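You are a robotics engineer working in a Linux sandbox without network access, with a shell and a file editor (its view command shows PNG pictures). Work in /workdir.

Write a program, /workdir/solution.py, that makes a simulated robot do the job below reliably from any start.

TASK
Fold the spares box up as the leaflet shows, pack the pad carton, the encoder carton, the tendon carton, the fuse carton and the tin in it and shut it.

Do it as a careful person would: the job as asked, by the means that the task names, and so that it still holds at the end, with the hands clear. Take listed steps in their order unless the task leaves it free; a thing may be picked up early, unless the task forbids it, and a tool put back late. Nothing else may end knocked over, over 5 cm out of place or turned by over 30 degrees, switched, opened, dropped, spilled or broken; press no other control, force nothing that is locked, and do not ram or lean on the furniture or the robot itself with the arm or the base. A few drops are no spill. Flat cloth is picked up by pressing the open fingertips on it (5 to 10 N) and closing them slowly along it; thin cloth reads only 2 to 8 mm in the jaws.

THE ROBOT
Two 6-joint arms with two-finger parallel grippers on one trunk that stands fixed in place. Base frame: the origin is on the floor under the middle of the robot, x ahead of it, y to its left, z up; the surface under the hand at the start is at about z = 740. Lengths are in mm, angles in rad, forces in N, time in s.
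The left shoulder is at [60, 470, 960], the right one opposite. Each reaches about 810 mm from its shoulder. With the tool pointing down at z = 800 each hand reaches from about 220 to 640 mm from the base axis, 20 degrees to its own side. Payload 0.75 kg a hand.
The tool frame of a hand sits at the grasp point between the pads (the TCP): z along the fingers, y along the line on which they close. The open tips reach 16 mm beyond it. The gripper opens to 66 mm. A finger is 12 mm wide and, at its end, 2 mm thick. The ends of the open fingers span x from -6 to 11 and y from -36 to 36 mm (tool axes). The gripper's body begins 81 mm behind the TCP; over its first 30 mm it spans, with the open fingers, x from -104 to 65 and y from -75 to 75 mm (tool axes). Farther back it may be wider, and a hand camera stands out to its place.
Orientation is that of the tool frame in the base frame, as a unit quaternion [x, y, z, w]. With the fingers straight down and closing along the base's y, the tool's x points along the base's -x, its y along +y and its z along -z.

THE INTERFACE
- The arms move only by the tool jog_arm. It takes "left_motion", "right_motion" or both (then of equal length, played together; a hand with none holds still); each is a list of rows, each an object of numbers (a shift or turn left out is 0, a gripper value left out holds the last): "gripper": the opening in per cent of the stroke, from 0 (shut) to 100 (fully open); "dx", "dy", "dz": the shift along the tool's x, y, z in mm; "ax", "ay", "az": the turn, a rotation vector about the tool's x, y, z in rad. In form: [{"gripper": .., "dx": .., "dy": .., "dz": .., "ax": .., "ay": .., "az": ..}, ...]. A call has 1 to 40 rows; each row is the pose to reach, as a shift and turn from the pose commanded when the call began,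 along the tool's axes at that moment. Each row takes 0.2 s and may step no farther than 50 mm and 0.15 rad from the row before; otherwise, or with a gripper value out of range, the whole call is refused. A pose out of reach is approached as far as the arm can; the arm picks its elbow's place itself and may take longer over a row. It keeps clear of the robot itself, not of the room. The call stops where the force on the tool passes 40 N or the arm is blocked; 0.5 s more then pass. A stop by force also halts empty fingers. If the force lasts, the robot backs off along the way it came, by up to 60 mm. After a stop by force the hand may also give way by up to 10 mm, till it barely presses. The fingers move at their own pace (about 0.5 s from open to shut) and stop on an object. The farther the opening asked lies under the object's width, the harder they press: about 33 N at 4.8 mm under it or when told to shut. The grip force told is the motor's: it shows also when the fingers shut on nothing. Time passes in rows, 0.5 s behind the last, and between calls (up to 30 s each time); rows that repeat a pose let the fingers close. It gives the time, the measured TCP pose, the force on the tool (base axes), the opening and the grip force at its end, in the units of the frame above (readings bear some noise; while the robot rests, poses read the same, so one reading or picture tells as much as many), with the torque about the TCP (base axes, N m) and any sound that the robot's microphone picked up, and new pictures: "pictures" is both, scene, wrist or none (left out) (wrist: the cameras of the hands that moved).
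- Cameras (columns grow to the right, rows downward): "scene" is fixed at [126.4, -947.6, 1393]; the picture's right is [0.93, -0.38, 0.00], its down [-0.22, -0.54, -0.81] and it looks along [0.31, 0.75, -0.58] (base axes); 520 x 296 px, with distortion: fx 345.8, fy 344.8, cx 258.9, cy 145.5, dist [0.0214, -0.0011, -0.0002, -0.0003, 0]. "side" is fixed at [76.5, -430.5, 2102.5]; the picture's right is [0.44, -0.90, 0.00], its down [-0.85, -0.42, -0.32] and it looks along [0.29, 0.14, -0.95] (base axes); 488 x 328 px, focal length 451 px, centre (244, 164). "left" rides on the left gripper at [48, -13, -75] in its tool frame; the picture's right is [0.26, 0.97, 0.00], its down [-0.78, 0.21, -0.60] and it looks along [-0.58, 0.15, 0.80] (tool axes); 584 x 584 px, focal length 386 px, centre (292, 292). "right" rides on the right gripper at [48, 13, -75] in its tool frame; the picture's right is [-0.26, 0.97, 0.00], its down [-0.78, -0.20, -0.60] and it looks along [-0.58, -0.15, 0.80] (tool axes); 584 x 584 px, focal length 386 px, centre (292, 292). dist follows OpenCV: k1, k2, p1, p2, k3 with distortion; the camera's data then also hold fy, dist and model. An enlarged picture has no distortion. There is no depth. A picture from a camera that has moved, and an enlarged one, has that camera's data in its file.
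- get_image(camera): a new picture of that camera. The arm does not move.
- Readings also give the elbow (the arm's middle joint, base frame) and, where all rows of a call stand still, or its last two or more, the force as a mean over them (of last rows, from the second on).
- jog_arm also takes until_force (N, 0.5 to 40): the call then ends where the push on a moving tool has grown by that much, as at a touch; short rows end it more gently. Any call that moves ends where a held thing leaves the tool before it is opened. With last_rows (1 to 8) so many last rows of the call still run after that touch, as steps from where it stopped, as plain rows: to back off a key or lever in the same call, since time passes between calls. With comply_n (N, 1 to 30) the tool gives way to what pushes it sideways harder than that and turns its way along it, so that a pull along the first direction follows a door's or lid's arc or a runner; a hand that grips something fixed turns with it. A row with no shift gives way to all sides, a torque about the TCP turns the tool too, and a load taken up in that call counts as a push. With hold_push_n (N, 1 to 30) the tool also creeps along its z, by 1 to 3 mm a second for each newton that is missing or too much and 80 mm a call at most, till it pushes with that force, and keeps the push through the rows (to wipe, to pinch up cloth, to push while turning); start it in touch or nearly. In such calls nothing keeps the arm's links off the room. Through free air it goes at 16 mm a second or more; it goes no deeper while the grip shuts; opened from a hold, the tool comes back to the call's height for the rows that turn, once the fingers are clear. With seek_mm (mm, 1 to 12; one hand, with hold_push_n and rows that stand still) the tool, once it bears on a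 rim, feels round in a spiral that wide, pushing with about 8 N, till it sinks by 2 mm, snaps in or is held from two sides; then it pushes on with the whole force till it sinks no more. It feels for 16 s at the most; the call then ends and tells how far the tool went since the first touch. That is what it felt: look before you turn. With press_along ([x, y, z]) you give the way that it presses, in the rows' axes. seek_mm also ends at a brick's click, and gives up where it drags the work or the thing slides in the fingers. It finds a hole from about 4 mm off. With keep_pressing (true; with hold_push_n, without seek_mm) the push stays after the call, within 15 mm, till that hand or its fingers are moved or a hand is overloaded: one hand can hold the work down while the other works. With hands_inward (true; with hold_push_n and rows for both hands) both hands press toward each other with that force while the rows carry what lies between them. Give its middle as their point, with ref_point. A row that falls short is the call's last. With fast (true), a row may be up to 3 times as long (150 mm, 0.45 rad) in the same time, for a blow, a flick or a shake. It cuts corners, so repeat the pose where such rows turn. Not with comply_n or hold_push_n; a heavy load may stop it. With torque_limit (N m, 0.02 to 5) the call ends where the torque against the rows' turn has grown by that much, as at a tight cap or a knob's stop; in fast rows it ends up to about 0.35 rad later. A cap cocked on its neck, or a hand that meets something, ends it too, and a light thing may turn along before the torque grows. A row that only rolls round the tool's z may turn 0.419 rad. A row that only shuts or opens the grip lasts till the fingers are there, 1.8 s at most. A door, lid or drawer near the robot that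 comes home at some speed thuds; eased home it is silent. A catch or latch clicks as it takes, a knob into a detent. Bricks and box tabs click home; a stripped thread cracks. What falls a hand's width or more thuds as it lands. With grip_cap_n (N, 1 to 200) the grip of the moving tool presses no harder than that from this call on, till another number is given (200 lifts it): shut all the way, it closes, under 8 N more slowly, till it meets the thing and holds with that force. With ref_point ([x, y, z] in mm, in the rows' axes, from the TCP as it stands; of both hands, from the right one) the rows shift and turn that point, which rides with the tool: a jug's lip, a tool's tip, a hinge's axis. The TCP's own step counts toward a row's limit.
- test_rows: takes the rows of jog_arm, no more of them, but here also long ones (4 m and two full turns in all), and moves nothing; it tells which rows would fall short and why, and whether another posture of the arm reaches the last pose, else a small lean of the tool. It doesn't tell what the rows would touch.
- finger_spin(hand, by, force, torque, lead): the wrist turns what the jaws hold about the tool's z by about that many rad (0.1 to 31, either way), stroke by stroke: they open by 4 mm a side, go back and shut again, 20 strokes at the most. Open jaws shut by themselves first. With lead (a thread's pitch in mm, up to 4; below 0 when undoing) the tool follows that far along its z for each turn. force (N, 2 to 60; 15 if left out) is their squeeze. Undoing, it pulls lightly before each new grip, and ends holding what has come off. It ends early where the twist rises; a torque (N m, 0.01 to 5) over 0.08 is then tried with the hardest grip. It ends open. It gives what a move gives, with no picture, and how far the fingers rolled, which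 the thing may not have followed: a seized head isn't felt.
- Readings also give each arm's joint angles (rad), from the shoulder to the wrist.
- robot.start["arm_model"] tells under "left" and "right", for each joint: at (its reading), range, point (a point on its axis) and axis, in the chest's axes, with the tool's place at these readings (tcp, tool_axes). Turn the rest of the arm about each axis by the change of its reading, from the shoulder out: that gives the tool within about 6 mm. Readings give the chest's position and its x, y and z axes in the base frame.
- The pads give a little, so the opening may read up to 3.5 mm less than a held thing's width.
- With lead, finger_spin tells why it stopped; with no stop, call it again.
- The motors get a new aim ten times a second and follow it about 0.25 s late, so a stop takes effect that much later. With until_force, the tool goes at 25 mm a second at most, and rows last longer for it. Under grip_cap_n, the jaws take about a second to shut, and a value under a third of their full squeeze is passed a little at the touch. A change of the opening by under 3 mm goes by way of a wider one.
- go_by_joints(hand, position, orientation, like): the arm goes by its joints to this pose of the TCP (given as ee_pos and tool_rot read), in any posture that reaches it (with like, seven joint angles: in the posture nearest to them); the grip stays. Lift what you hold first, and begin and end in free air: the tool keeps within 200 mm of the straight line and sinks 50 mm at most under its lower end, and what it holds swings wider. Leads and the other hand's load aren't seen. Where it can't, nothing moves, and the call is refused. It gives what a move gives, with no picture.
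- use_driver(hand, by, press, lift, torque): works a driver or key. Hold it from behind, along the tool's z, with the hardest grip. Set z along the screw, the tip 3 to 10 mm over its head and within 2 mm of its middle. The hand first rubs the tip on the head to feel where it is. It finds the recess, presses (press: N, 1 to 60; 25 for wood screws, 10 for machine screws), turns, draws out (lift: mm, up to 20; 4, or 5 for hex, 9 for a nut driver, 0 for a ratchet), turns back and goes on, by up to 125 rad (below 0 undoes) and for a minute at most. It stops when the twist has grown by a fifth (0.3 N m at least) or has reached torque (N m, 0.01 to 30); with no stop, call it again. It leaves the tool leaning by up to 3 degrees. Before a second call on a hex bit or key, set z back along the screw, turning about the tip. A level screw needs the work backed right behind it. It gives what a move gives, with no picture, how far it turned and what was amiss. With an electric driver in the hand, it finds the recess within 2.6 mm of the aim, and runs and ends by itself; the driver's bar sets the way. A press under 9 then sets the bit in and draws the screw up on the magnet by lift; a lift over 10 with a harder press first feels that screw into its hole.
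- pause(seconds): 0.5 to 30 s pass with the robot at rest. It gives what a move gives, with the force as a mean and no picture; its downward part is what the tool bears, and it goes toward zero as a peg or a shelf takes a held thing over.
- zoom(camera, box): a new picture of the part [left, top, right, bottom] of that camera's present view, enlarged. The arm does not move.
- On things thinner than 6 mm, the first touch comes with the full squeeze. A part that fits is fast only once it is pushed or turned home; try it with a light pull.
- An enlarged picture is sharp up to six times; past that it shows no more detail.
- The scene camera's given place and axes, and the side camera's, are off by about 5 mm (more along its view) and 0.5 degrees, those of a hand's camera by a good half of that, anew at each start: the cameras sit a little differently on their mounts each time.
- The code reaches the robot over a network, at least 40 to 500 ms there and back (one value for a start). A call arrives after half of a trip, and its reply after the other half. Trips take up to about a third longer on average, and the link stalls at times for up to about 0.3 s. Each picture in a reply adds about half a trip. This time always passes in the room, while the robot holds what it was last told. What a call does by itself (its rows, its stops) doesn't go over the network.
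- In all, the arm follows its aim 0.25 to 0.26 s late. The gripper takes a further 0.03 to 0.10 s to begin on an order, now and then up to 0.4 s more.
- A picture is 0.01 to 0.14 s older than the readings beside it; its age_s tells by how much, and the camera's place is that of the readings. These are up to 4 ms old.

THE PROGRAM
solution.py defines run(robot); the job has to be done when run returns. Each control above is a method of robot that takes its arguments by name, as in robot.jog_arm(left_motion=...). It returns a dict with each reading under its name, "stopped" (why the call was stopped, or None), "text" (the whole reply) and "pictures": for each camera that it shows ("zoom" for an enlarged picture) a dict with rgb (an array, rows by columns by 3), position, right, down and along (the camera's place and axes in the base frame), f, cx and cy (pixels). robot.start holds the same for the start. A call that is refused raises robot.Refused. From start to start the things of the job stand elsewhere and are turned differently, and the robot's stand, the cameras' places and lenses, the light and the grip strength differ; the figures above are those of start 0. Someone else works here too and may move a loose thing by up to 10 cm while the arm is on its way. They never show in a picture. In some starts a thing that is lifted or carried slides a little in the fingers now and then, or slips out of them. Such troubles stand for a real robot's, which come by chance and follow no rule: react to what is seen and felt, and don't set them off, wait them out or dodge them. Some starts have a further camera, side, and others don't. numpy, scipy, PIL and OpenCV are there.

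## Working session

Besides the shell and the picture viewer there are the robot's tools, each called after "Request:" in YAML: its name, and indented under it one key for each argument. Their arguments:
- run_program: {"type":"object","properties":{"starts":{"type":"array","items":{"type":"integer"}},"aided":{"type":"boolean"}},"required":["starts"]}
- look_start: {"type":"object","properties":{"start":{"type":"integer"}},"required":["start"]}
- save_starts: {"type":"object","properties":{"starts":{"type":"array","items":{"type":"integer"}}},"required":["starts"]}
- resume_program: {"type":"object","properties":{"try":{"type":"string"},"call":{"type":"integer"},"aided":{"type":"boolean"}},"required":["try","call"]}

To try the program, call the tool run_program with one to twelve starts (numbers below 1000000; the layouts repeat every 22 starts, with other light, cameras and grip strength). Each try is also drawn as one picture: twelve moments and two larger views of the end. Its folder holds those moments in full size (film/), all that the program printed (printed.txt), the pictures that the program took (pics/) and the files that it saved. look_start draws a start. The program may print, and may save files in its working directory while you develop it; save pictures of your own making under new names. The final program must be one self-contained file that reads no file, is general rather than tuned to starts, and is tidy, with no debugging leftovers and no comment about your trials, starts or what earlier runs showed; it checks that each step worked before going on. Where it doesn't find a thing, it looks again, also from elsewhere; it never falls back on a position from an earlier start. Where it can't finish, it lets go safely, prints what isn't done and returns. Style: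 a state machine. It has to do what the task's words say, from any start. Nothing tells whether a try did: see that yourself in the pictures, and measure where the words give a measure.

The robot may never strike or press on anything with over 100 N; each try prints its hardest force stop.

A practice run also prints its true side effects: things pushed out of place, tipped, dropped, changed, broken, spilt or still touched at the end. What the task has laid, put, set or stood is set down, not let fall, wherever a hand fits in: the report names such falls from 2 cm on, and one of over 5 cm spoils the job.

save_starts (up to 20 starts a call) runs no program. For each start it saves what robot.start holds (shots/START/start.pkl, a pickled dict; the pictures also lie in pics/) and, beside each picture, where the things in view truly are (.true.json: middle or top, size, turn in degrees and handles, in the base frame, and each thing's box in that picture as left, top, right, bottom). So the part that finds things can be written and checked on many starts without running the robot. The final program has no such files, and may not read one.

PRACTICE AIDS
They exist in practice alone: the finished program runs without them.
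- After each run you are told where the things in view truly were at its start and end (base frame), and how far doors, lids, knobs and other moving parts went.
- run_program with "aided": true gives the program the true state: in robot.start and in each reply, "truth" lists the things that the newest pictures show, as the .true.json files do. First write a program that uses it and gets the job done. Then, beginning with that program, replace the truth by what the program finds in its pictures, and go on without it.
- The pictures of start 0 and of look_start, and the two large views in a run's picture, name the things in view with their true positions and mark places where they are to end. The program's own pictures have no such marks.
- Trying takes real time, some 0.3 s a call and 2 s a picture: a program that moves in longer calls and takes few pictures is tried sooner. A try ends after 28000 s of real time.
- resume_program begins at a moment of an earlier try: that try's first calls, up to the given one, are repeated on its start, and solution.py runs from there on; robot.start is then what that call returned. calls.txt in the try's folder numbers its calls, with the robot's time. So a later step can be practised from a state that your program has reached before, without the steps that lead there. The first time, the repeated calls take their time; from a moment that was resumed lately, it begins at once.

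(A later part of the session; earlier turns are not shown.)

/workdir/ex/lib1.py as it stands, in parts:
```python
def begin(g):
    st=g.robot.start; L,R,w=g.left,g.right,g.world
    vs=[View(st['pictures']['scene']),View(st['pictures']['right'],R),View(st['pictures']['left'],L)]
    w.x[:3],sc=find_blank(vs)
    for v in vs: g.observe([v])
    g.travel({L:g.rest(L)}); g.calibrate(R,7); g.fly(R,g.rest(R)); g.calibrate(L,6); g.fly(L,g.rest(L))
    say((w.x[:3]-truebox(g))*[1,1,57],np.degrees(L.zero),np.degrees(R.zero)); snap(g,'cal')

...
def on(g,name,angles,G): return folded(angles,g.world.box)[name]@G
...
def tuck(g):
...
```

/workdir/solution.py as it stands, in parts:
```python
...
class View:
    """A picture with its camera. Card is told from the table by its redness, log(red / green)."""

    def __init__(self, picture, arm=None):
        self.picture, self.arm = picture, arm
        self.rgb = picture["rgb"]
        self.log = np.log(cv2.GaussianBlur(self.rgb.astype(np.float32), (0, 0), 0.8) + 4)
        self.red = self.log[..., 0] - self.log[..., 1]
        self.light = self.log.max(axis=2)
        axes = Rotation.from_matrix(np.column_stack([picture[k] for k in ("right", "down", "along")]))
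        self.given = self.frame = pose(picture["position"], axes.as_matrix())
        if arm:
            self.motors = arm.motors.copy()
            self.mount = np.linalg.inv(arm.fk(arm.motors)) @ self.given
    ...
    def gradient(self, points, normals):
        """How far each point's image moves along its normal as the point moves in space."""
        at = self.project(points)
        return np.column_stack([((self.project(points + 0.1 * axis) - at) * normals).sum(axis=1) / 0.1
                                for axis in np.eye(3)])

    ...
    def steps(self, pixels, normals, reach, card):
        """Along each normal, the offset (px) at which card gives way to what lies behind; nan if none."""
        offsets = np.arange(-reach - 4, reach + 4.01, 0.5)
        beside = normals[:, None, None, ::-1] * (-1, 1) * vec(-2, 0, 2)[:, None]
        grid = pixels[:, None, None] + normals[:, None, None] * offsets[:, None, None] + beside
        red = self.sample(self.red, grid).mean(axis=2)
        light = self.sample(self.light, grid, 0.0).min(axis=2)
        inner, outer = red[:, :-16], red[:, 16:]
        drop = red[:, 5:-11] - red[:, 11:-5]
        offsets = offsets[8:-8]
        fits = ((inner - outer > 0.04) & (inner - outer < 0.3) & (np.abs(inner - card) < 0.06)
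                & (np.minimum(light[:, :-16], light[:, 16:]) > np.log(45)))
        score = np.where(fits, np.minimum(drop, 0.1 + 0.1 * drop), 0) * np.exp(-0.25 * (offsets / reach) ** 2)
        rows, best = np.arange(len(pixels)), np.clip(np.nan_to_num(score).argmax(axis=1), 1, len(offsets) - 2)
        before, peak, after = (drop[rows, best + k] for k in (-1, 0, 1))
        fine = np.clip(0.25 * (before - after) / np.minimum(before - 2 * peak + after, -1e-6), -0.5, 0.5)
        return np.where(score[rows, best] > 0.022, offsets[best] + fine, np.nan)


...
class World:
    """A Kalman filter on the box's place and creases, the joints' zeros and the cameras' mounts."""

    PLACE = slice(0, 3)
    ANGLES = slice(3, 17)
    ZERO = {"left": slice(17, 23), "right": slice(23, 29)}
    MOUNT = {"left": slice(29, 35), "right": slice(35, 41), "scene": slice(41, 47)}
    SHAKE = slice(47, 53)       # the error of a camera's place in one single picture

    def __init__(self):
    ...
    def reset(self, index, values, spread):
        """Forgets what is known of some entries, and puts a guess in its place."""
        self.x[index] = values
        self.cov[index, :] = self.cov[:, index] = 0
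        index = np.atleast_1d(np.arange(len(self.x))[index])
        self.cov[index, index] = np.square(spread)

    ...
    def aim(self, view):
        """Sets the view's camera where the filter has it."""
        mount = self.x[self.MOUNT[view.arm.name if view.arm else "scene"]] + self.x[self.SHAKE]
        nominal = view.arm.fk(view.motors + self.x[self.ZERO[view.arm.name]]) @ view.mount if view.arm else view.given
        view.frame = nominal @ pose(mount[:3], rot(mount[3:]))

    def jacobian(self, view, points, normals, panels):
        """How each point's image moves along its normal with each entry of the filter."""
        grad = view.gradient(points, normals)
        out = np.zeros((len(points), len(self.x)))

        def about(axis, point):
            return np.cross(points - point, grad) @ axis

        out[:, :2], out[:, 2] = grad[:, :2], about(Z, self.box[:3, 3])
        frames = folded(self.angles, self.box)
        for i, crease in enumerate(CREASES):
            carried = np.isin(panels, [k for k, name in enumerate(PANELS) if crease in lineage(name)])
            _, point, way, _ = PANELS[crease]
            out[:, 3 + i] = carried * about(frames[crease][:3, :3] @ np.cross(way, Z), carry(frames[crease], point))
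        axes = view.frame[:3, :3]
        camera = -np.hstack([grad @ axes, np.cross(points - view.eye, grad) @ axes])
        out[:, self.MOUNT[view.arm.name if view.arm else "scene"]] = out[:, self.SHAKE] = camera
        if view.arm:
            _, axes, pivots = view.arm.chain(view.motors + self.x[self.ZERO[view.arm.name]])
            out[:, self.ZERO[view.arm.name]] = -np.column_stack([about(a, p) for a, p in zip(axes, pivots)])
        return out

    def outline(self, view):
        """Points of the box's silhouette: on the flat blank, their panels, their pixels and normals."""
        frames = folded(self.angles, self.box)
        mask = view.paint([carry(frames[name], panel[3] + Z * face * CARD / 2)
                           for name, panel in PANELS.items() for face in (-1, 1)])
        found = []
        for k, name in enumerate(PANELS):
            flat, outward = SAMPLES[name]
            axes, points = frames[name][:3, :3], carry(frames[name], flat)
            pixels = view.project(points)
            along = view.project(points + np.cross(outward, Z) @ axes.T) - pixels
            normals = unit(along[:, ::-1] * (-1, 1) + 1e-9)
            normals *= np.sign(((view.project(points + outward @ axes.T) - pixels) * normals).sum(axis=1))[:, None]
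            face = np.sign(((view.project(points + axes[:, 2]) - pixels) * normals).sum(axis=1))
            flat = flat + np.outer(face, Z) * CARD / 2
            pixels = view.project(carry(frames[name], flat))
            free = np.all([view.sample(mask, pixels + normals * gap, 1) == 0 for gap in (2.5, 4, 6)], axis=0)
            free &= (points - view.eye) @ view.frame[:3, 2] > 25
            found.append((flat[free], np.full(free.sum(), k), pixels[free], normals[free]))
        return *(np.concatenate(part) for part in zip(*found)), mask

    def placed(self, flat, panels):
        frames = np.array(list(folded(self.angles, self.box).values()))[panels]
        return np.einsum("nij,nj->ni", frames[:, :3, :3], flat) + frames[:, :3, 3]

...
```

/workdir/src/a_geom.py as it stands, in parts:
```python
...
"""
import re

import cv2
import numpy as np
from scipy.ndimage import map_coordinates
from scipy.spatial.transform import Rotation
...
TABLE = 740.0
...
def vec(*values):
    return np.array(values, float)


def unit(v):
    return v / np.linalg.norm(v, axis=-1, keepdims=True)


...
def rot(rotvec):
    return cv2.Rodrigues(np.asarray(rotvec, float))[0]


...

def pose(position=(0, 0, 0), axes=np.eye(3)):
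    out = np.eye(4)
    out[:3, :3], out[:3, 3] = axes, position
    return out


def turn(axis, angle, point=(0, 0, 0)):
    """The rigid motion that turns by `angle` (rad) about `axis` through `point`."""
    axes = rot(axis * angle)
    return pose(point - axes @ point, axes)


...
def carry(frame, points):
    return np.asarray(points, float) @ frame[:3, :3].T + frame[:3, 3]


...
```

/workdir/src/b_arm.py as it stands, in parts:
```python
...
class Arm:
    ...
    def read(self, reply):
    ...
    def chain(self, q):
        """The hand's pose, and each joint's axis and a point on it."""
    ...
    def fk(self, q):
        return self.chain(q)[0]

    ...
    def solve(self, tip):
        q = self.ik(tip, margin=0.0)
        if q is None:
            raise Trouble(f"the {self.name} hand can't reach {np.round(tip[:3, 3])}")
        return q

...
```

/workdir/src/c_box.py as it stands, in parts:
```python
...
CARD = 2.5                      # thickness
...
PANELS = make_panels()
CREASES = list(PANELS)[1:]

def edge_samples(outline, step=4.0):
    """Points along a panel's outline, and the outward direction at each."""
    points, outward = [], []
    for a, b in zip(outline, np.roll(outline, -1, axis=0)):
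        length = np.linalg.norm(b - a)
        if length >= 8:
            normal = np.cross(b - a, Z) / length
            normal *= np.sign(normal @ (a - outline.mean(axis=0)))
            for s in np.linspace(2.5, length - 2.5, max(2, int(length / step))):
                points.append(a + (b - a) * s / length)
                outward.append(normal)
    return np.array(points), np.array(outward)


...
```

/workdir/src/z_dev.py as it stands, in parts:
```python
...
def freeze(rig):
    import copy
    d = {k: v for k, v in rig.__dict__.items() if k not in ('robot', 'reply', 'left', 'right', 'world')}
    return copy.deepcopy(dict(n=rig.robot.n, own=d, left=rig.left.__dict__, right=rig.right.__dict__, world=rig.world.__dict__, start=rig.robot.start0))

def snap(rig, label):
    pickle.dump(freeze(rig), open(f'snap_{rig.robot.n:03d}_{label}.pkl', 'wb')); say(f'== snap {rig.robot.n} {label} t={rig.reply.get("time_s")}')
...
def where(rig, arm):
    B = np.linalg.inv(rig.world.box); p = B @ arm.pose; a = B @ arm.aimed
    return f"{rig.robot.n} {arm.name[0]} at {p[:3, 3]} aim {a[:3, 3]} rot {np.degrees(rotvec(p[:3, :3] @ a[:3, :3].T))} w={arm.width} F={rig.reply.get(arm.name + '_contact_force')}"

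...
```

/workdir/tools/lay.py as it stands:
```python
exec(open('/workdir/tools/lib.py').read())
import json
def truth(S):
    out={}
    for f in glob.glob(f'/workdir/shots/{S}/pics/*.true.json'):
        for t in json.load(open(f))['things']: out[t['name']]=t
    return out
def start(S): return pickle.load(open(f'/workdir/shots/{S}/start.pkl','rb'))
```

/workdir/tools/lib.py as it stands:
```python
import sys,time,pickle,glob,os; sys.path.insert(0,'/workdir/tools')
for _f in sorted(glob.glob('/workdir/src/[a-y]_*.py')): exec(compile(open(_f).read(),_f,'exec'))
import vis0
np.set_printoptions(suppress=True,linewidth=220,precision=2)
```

View /workdir/out/a.png

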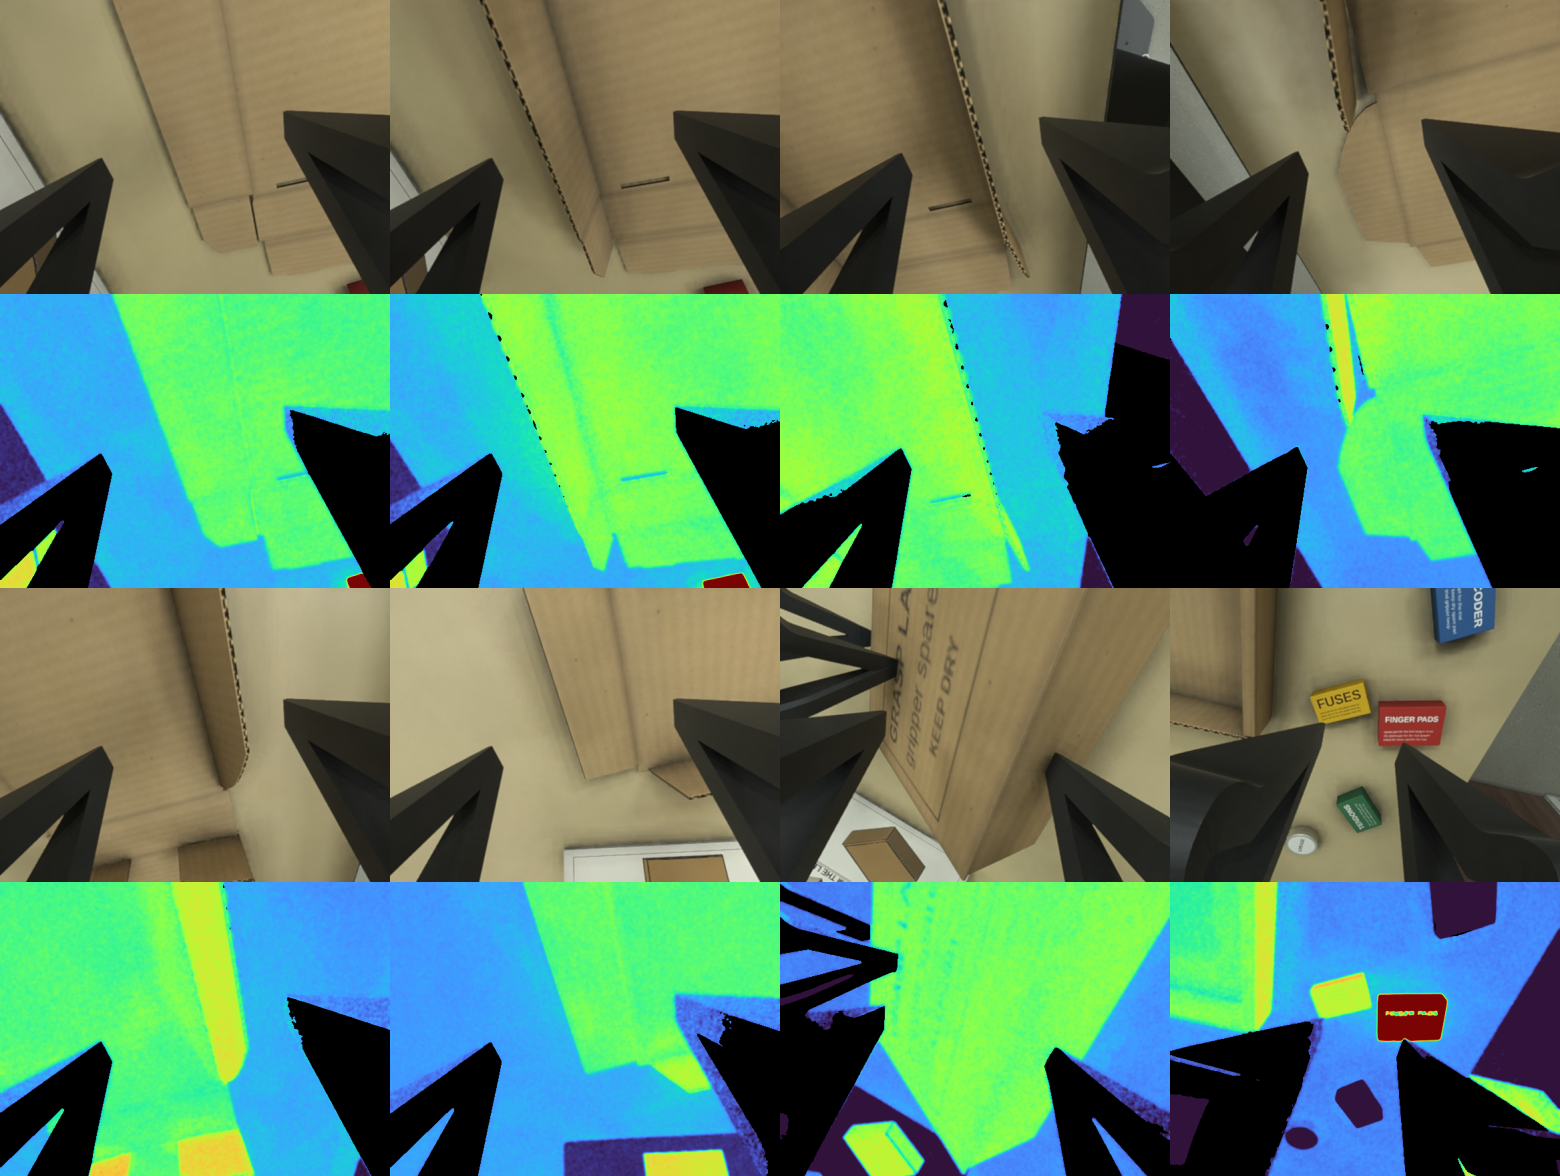

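```bash
cd /workdir && df -h /workdir | tail -1 && mkdir -p old/src1 && cp src/*.py old/src1/ && cp ex/lib1.py old/src1/
cat > src/d_vision.py <<'EOF'
# ---------------------------------------------------------------- pictures

class View:
    """A picture with its camera.

    Colours are logarithms, taken against the table's own: `red` is log(red / green), `yellow` is
    log(green / blue). Card is told from the table by being a little redder.
    """

    def __init__(self, picture, arm=None, table_tone=None):
        self.picture, self.arm = picture, arm
        self.camera = arm.name if arm else "scene"
        axes = Rotation.from_matrix(np.column_stack([picture[k] for k in ("right", "down", "along")]))
        self.given = self.frame = pose(picture["position"], axes.as_matrix())
        if arm:
            self.motors = arm.motors.copy()
            self.mount = np.linalg.inv(arm.fk(arm.motors)) @ self.given
        log = np.log(cv2.GaussianBlur(picture["rgb"].astype(np.float32), (0, 0), 0.8) + 4)
        self.tones = np.dstack([log[..., 0] - log[..., 1], log[..., 1] - log[..., 2], log.max(axis=2)])
        self.balance(self.guess_table_tone() if table_tone is None else table_tone)

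    def guess_table_tone(self):
        """Of the two common colours on the table's plane, the less red one."""
        tones = self.plan(self.tones, level_grid((435, -100), (185, 300), 8)).reshape(-1, 3)
        tones = tones[tones[:, 2] > np.log(70)]
        if len(tones) < 50:
            return vec(0.1, 0.3, 5.1)
        tones = tones[tones[:, 1] > np.percentile(tones[:, 1], 70) - 0.15]
        return np.median(tones[np.abs(tones[:, 0] - np.percentile(tones[:, 0], 20)) < 0.03], axis=0)

    def balance(self, table_tone):
        self.table_tone = table_tone
        self.red, self.yellow, self.light = np.moveaxis(self.tones - table_tone.astype(np.float32), 2, 0)
        red, yellow, light = self.red, self.yellow, self.light
        self.card = (red > 0.05) & (red < 0.22) & (yellow > -0.06) & (yellow < 0.35) & (light > -1.2)
        self.bare = (np.abs(red) < 0.036) & (yellow > -0.09) & (yellow < 0.2) & (light > -0.65)
        self.white = (red > -0.16) & (red < 0.01) & (yellow > -0.35) & (yellow < -0.12) & (light > -0.5)

    @property
    def eye(self):
        return self.frame[:3, 3]

    def project(self, points):
        p = self.picture
        local = (points - self.eye) @ self.frame[:3, :3]
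        xy = local[..., :2] / np.maximum(local[..., 2:], 1.0)
        if "dist" in p:
            square = np.minimum((xy ** 2).sum(axis=-1, keepdims=True), 2.0)
            xy = xy * (1 + p["dist"][0] * square + p["dist"][1] * square ** 2)
        return xy * (p["f"], p.get("fy", p["f"])) + (p["cx"], p["cy"])

    def gradient(self, points, normals):
        """How far each point's image moves along its normal as the point moves in space."""
        at = self.project(points)
        return np.column_stack([((self.project(points + 0.1 * axis) - at) * normals).sum(axis=1) / 0.1
                                for axis in np.eye(3)])

    @staticmethod
    def sample(image, pixels, outside=np.nan):
        return map_coordinates(image, [pixels[..., 1] - 0.5, pixels[..., 0] - 0.5], order=1, cval=outside)

    def plan(self, image, grid):
        """The image's values at a grid of points; zero outside the picture."""
        pixels = np.clip(self.project(grid) - 0.5, -9, 9999).astype(np.float32)
        pixels[(grid - self.eye) @ self.frame[:3, 2] < 20] = -9
        return cv2.remap(image.astype(np.float32), pixels, None, cv2.INTER_LINEAR)

    def shadow(self, solids, origin, size, step):
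        """A mask of the grid cells on the table that convex solids hide from this camera."""
        mask = np.zeros(size, np.uint8)
        for points in solids:
            stretch = (self.eye[2] - origin[2]) / np.maximum(self.eye[2] - points[:, 2:], 25)
            cells = (self.eye + (points - self.eye) * stretch - origin)[:, 1::-1] / step
            cv2.fillConvexPoly(mask, cv2.convexHull(np.rint(cells * 8).astype(np.int32)), 1, shift=3)
        return mask

    def paint(self, polygons):
        """A mask of the pixels that the polygons cover."""
        mask = np.zeros(self.red.shape, np.uint8)
        for polygon in polygons:
            depth = (polygon - self.eye) @ self.frame[:3, 2] - 15
            kept = []
            for a, b, da, db in zip(polygon, np.roll(polygon, -1, axis=0), depth, np.roll(depth, -1)):
                kept += [a] * int(da > 0) + [a + (b - a) * da / (da - db + 1e-9)] * int(da * db < 0)
            if len(kept) > 2:
                cv2.fillPoly(mask, [np.rint((self.project(np.array(kept)) - 0.5) * 8).astype(np.int32)], 1, shift=3)
        return mask

    def steps(self, pixels, normals, reach):
        """Along each normal, the offset (px) at which card gives way to what lies behind; nan if none."""
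        offsets = np.arange(-reach - 4, reach + 4.01, 0.5)
        beside = normals[:, None, None, ::-1] * (-1, 1) * vec(-2, 0, 2)[:, None]
        grid = pixels[:, None, None] + normals[:, None, None] * offsets[:, None, None] + beside
        red = self.sample(self.red, grid).mean(axis=2)
        light = self.sample(self.light, grid, -9.0).min(axis=2)
        inner, outer = red[:, :-16], red[:, 16:]
        drop = red[:, 5:-11] - red[:, 11:-5]
        offsets = offsets[8:-8]
        fits = ((inner - outer > 0.035) & (inner > 0.04) & (inner < 0.22) & (outer > -0.18) & (outer < 0.06)
                & (light[:, :-16] > -1.3) & (light[:, 16:] > -0.85))
        score = np.where(fits, np.minimum(drop, 0.1 + 0.1 * drop), 0) * np.exp(-0.25 * (offsets / reach) ** 2)
        rows, best = np.arange(len(pixels)), np.clip(np.nan_to_num(score).argmax(axis=1), 1, len(offsets) - 2)
        before, peak, after = (drop[rows, best + k] for k in (-1, 0, 1))
        fine = np.clip(0.25 * (before - after) / np.minimum(before - 2 * peak + after, -1e-6), -0.5, 0.5)
        return np.where(score[rows, best] > 0.02, offsets[best] + fine, np.nan)


def level_grid(centre, half, step, height=TABLE):
    """Points on a level plane, rows along x and columns along y."""
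    x, y = (c + step * np.arange(-n, n + 1) for c, n in zip(centre, np.rint(np.multiply(half, (1, 1)) / step)))
    return np.dstack([*np.meshgrid(x, y, indexing="ij"), np.full((len(x), len(y)), height)])


def kernel(size):
    return cv2.getStructuringElement(cv2.MORPH_ELLIPSE, (size, size))


class Matcher:
    """Slides a shape over the table and sums, in each view, the evidence that it covers."""

    def __init__(self, evidence, centre, radius, reach, step, height=TABLE):
        """`evidence` pairs views with images that are 1 on the thing and -1 on what it would hide."""
        self.step, self.count = step, int(np.ceil(reach / step))
        cells = int(np.ceil(radius / step))
        grid = level_grid(centre, (cells + self.count) * step, step, height)
        self.origin, self.size = grid[self.count, self.count], (2 * cells + 1,) * 2
        self.places = level_grid(centre, self.count * step, step)[..., :2]
        self.maps = [(view, view.plan(image, grid)) for view, image in evidence]

    def scores(self, solids, rim=0):
        """For each place, the area (mm²) that speaks for the solids; `rim` cells round them should be free."""
        total = np.zeros(self.places.shape[:2])
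        for view, evidence in self.maps:
            mask = view.shadow(solids, self.origin, self.size, self.step)
            wider = cv2.dilate(mask, kernel(2 * rim + 1))
            column, row, columns, rows = cv2.boundingRect(wider)
            if rows:
                template = (1.5 * mask - 0.5 * wider)[row:row + rows, column:column + columns].astype(np.float32)
                window = evidence[row:row + rows + 2 * self.count, column:column + columns + 2 * self.count]
                total += cv2.matchTemplate(window, template, cv2.TM_CCORR)
        return total * self.step ** 2

    def best(self, scores):
        return scores.max(), self.places[np.unravel_index(scores.argmax(), scores.shape)]


# ---------------------------------------------------------------- tracking the box

SHAKE = vec(0.3, 0.3, 0.3, 0.001, 0.001, 0.001)        # by how much a single picture's camera may be off


class Tracker:
    """A Kalman filter on the box's place and creases, the joints' zeros and the cameras' mounts."""

    PLACE = slice(0, 3)
    ANGLES = slice(3, 17)
    BOX = slice(0, 17)
    ZERO = {"left": slice(17, 23), "right": slice(23, 29)}
    MOUNT = {"left": slice(29, 35), "right": slice(35, 41), "scene": slice(41, 47)}
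    RIG = slice(17, 47)
    SHAKE = slice(47, 53)

    def __init__(self):
        self.x = np.zeros(53)
        self.cov = np.diag(np.r_[[20, 20, 0.1], [1e-3] * 14, [0.015, 0.005, 0.008, 0.05, 0.05, 0.07] * 2,
                                 [4, 4, 4, 0.005, 0.005, 0.005] * 2, [6, 6, 6, 0.008, 0.008, 0.008], SHAKE] ** 2)

    @property
    def place(self):
        return self.x[self.PLACE].copy()

    @property
    def box(self):
        return on_table(self.place)

    @property
    def angles(self):
        return dict(zip(CREASES, np.degrees(self.x[self.ANGLES])))

    @property
    def spread(self):
        return np.sqrt(np.diag(self.cov))

    def reset(self, index, values, spread):
        """Forgets what is known of some entries, and puts a guess in its place."""
        self.x[index] = values
        self.cov[index, :] = self.cov[:, index] = 0
        index = np.atleast_1d(np.arange(len(self.x))[index])
        self.cov[index, index] = np.square(spread)

    def expect(self, crease, degrees, spread):
        self.reset(3 + CREASES.index(crease), np.radians(degrees), np.radians(spread))

    def loosen(self, distance, degrees=1.0):
        """Allows for the box having slid about that far, and its raised panels having given that much."""
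        self.reset(self.PLACE, self.place, np.maximum(self.spread[self.PLACE], (distance, distance, distance / 220)))
        for (crease, angle), spread in zip(self.angles.items(), np.degrees(self.spread[self.ANGLES])):
            self.expect(crease, angle, max(spread, degrees if angle > 5 and crease != "rim" else degrees / 8))

    def fix_rig(self):
        """Takes the joints' zeros and the cameras' mounts as known from now on."""
        self.reset(self.RIG, self.x[self.RIG], self.spread[self.RIG] / 100)

    def aim(self, view):
        """Sets the view's camera where the filter has it."""
        mount = self.x[self.MOUNT[view.camera]] + self.x[self.SHAKE]
        nominal = view.arm.fk(view.motors + self.x[self.ZERO[view.camera]]) @ view.mount if view.arm else view.given
        view.frame = nominal @ pose(mount[:3], rot(mount[3:]))

    def solids(self):
        return [carry(frame, PANELS[name][3]) for name, frame in folded(self.angles, self.box).items()]

    def search(self, views):
        """Moves the box and its doubtful creases, within their spread, to where they cover card best."""
        guess, spread = self.x.copy(), self.spread
        evidence = [(view, view.card * 1.0 - view.bare) for view in views]
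        doubtful = [2] + [i for i in range(3, 17) if spread[i] > np.radians(2.5)]
        reach = 2.5 * spread[:2].max()
        for attempt in range(3):
            step = np.clip(reach / 12, 2.5, 5)
            matcher = Matcher(evidence, self.x[:2], 400, reach, step)
            unlikely = 30 * (((matcher.places - guess[:2]) / spread[:2]) ** 2).sum(axis=2)
            before = self.x.copy()
            for i in doubtful:
                pitch = step / 200 if i == 2 else np.radians(1.5 if CREASES[i - 3] in ("back", "lid") else 3)
                values = np.arange(0, min(2.5 * spread[i], np.pi), pitch)
                values = guess[i] + np.r_[values, -values[1:]]
                if i > 2:
                    values = values[(values > -0.1) & (values < 2.3)]
                elif attempt:
                    values = self.x[2] + pitch * np.arange(-3, 4)
                trials = []
                for self.x[i] in values:
                    score, place = matcher.best(matcher.scores(self.solids()) - unlikely)
                    trials.append((score - 30 * ((self.x[i] - guess[i]) / spread[i]) ** 2, self.x[i], *place))
                _, self.x[i], *place = max(trials)
            self.x[:2] = place
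            if np.abs(self.x - before)[:2].max() < 4 and np.abs(self.x - before)[2:17].max() < 0.05:
                break
            reach = min(reach, 20)

    def jacobian(self, view, points, normals, panels):
        """How each point's image moves along its normal with each entry of the filter."""
        grad = view.gradient(points, normals)
        out = np.zeros((len(points), len(self.x)))

        def about(axis, point):
            return np.cross(points - point, grad) @ axis

        out[:, :2], out[:, 2] = grad[:, :2], about(Z, self.box[:3, 3])
        frames = folded(self.angles, self.box)
        for i, crease in enumerate(CREASES):
            _, point, way, _ = PANELS[crease]
            axis = frames[crease][:3, :3] @ np.cross(way, Z)
            out[:, 3 + i] = CARRIES[i][panels] * about(axis, carry(frames[crease], point))
        axes = view.frame[:3, :3]
        camera = -np.hstack([grad @ axes, np.cross(points - view.eye, grad) @ axes])
        out[:, self.MOUNT[view.camera]] = out[:, self.SHAKE] = camera
        if view.arm:
            _, axes, pivots = view.arm.chain(view.motors + self.x[self.ZERO[view.camera]])
            out[:, self.ZERO[view.camera]] = -np.column_stack([about(a, p) for a, p in zip(axes, pivots)])
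        return out

    def outline(self, view):
        """Points of the box's silhouette: on the flat blank, their panels, their pixels and normals."""
        frames = folded(self.angles, self.box)
        mask = view.paint([carry(frames[name], panel[3] + Z * face * CARD / 2)
                           for name, panel in PANELS.items() for face in (-1, 1)])
        flat, outward, panels = EDGES
        points, pixels = self.placed(flat, panels), view.project(self.placed(flat, panels))

        def image_of(direction):
            return view.project(self.placed(flat + direction, panels)) - pixels

        normals = unit(image_of(np.cross(outward, Z))[:, ::-1] * (-1, 1) + 1e-9)
        normals *= np.sign((image_of(outward) * normals).sum(axis=1))[:, None]
        flat = flat + np.outer(np.sign((image_of(Z) * normals).sum(axis=1)), Z) * CARD / 2
        pixels = view.project(self.placed(flat, panels))
        free = np.all([view.sample(mask, pixels + normals * gap, 1) == 0 for gap in (2.5, 4, 6)], axis=0)
        free &= (points - view.eye) @ view.frame[:3, 2] > 25
        return flat[free], panels[free], pixels[free], normals[free]

    def placed(self, flat, panels):
        frames = np.array(list(folded(self.angles, self.box).values()))[panels]
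        return np.einsum("nij,nj->ni", frames[:, :3, :3], flat) + frames[:, :3, 3]

    def promise(self, view):
        """The information that a picture from this place would add; the fingers hide its lower half."""
        self.aim(view)
        flat, panels, pixels, normals = self.outline(view)
        rows = self.jacobian(view, self.placed(flat, panels), normals, panels)[pixels[:, 1] < view.picture["cy"]]
        return rows.T @ rows / 4

    def fit(self, views, search=True):
        """Fits the filter to the silhouettes in the views; gives the number of edge points that match."""
        self.reset(self.SHAKE, 0, SHAKE)
        prior, information = self.x.copy(), np.linalg.inv(self.cov)
        for view in views:
            self.aim(view)
        if search:
            self.search(views)
        reaches = []
        for view in views:
            flat, panels, _, normals = self.outline(view)
            jacobian = self.jacobian(view, self.placed(flat, panels), normals, panels)
            spread = np.sqrt(((jacobian @ self.cov) * jacobian).sum(axis=1))
            reaches.append(min(2.5 * np.percentile(np.r_[spread, 1], 80), (12 if view.arm else 5) if search else 50))
        for shrink in (1, 0.7, 0.4, 0) if search else (1, 1, 0.7, 0.5, 0.35, 0.2, 0.1, 0.05, 0):
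            matches = []
            for view, reach in zip(views, reaches):
                self.aim(view)
                reach = np.ceil(max(reach * shrink, 3))
                flat, panels, pixels, normals = self.outline(view)
                offsets = view.steps(pixels, normals, reach)
                good = np.isfinite(offsets)
                matches.append((view, reach, flat[good], panels[good], normals[good],
                                (pixels + normals * offsets[:, None])[good]))
            for narrowing in (3, 5, 8):
                total, pull, matched = information.copy(), information @ (self.x - prior), 0
                for view, reach, flat, panels, normals, seen in matches:
                    self.aim(view)
                    points = self.placed(flat, panels)
                    miss = ((view.project(points) - seen) * normals).sum(axis=1)
                    jacobian = self.jacobian(view, points, normals, panels)
                    weight = 0.4 / (max(0.6, reach / narrowing) ** 2 + miss ** 2)
                    total += jacobian.T @ (jacobian * weight[:, None])
                    pull += jacobian.T @ (weight * miss)
                    matched += (np.abs(miss) < 1.5).sum()
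                self.x -= np.linalg.solve(total, pull)
        self.cov = np.linalg.inv(total)
        self.x[self.SHAKE] = 0
        for view in views:
            self.aim(view)
        return matched

    def mismatch(self, view):
        """The area (mm²) in which the view shows table under the model, or card close round it."""
        grid = level_grid(self.x[:2], 420, 3)
        mask = view.shadow(self.solids(), grid[0, 0], grid.shape[:2], 3)
        slack = kernel(3 if view.arm else 5)
        around = (cv2.dilate(mask, kernel(31)) > cv2.dilate(mask, slack)) & (grid[..., 0] < 590)
        wrong = around * (view.plan(view.card, grid) > 0.5) | cv2.erode(mask, slack) * (view.plan(view.bare, grid) > 0.5)
        return 9 * int(cv2.morphologyEx(wrong, cv2.MORPH_OPEN, np.ones((2, 2), np.uint8)).sum())
EOF
python3 - <<'EOF'
import re
p='/workdir/src/c_box.py'; s=open(p).read()
a=s.index('def edge_samples'); 
s=s[:a]+'''def edge_samples(step=4.0):
    """Points along all the panels' outlines, the outward direction at each, and its panel's number."""
    points, outward, panels = [], [], []
    for number, (_, _, _, outline) in enumerate(PANELS.values()):
        for a, b in zip(outline, np.roll(outline, -1, axis=0)):
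            length = np.linalg.norm(b - a)
            normal = np.cross(b - a, Z) / length
            for s in np.linspace(2.5, length - 2.5, max(2, int(length / step))) if length >= 8 else ():
                points.append(a + (b - a) * s / length)
                outward.append(normal * np.sign(normal @ (a - outline.mean(axis=0))))
                panels.append(number)
    return np.array(points), np.array(outward), np.array(panels)


def lineage(name):
    """The creases between a panel and the floor."""
    return [] if name == "floor" else [name] + lineage(PANELS[name][0])


EDGES = edge_samples()
CARRIES = np.array([[crease in lineage(name) for name in PANELS] for crease in CREASES])
HINGES = {name: np.cross(PANELS[name][2], Z) for name in CREASES}


def folded(angles, floor=np.eye(4)):
    """Where each panel is carried when the creases are at these angles (degrees; flat if left out)."""
    frames = {"floor": floor}
    for name in CREASES:
        parent, point = PANELS[name][:2]
        frames[name] = frames[parent] @ turn(HINGES[name], np.radians(angles.get(name, 0.0)), point)
    return frames


def breadth(name):
    """How far a panel reaches from its crease, tabs aside."""
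    _, point, way, outline = PANELS[name]
    return ((outline - point) @ way).max() - 3.1 * (name == "inner")


def crease_frame(name, station=0.0):
    """A frame on the table under a crease of the flat blank, with y pointing out from it."""
    _, point, way, _ = PANELS[name]
    return pose(point * (1, 1, 0) + np.abs(HINGES[name]) * station, np.column_stack([HINGES[name], way, Z]))
'''
open(p,'w').write(s)
p='/workdir/src/a_geom.py'; s=open(p).read()
s=s.replace('''def turn(axis''','''def on_table(place, height=0.0):
    """The pose of a thing that lies at (x, y, yaw)."""
    return pose((place[0], place[1], TABLE + height), rot(Z * place[2]))


def turn(axis''')
s=s.replace("import re\n\nimport cv2","import copy\nimport itertools\nimport re\n\nimport cv2").replace("from scipy.ndimage import map_coordinates","from scipy.ndimage import distance_transform_edt, map_coordinates")
open(p,'w').write(s)
p='/workdir/src/d_vision.py'; s=open(p).read()
s=s.replace("""            _, point, way, _ = PANELS[crease]
            axis = frames[crease][:3, :3] @ np.cross(way, Z)
            out[:, 3 + i] = CARRIES[i][panels] * about(axis, carry(frames[crease], point))""","""            frame = frames[crease]
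            out[:, 3 + i] = CARRIES[i][panels] * about(frame[:3, :3] @ HINGES[crease], carry(frame, PANELS[crease][1]))""")
open(p,'w').write(s)
EOF
cat > /tmp/t.py <<'EOF'
exec(open('/workdir/tools/lay.py').read().replace("[a-y]","[a-d]"))
ims=[]
for S in (3,14,8,7,13,19):
    T=truth(S); st=start(S)
    for cam in ('left','right','scene'):
        v=View(st['pictures'][cam]); p=v.project(vec(*T['tin']['centre'])); h=45 if cam!='scene' else 14
        if (p>h).all() and (p<np.array(v.red.shape[::-1])-h).all():
            x,y=p.astype(int); c=lambda a:cv2.resize(np.ascontiguousarray(a[y-h:y+h,x-h:x+h]),(150,150),interpolation=cv2.INTER_NEAREST)
            ims.append(np.vstack([c(v.picture['rgb'][...,::-1]),c((np.dstack([v.white,v.bare,v.card])*255).astype(np.uint8))]))
cv2.imwrite('/workdir/out/a.png',np.hstack(ims[:10]))
EOF
mv src/e_rig.py /tmp/e_rig_old.py; python3 /tmp/t.py
```

```text
/dev/vda        252G  2.8G   79G   4% /
```

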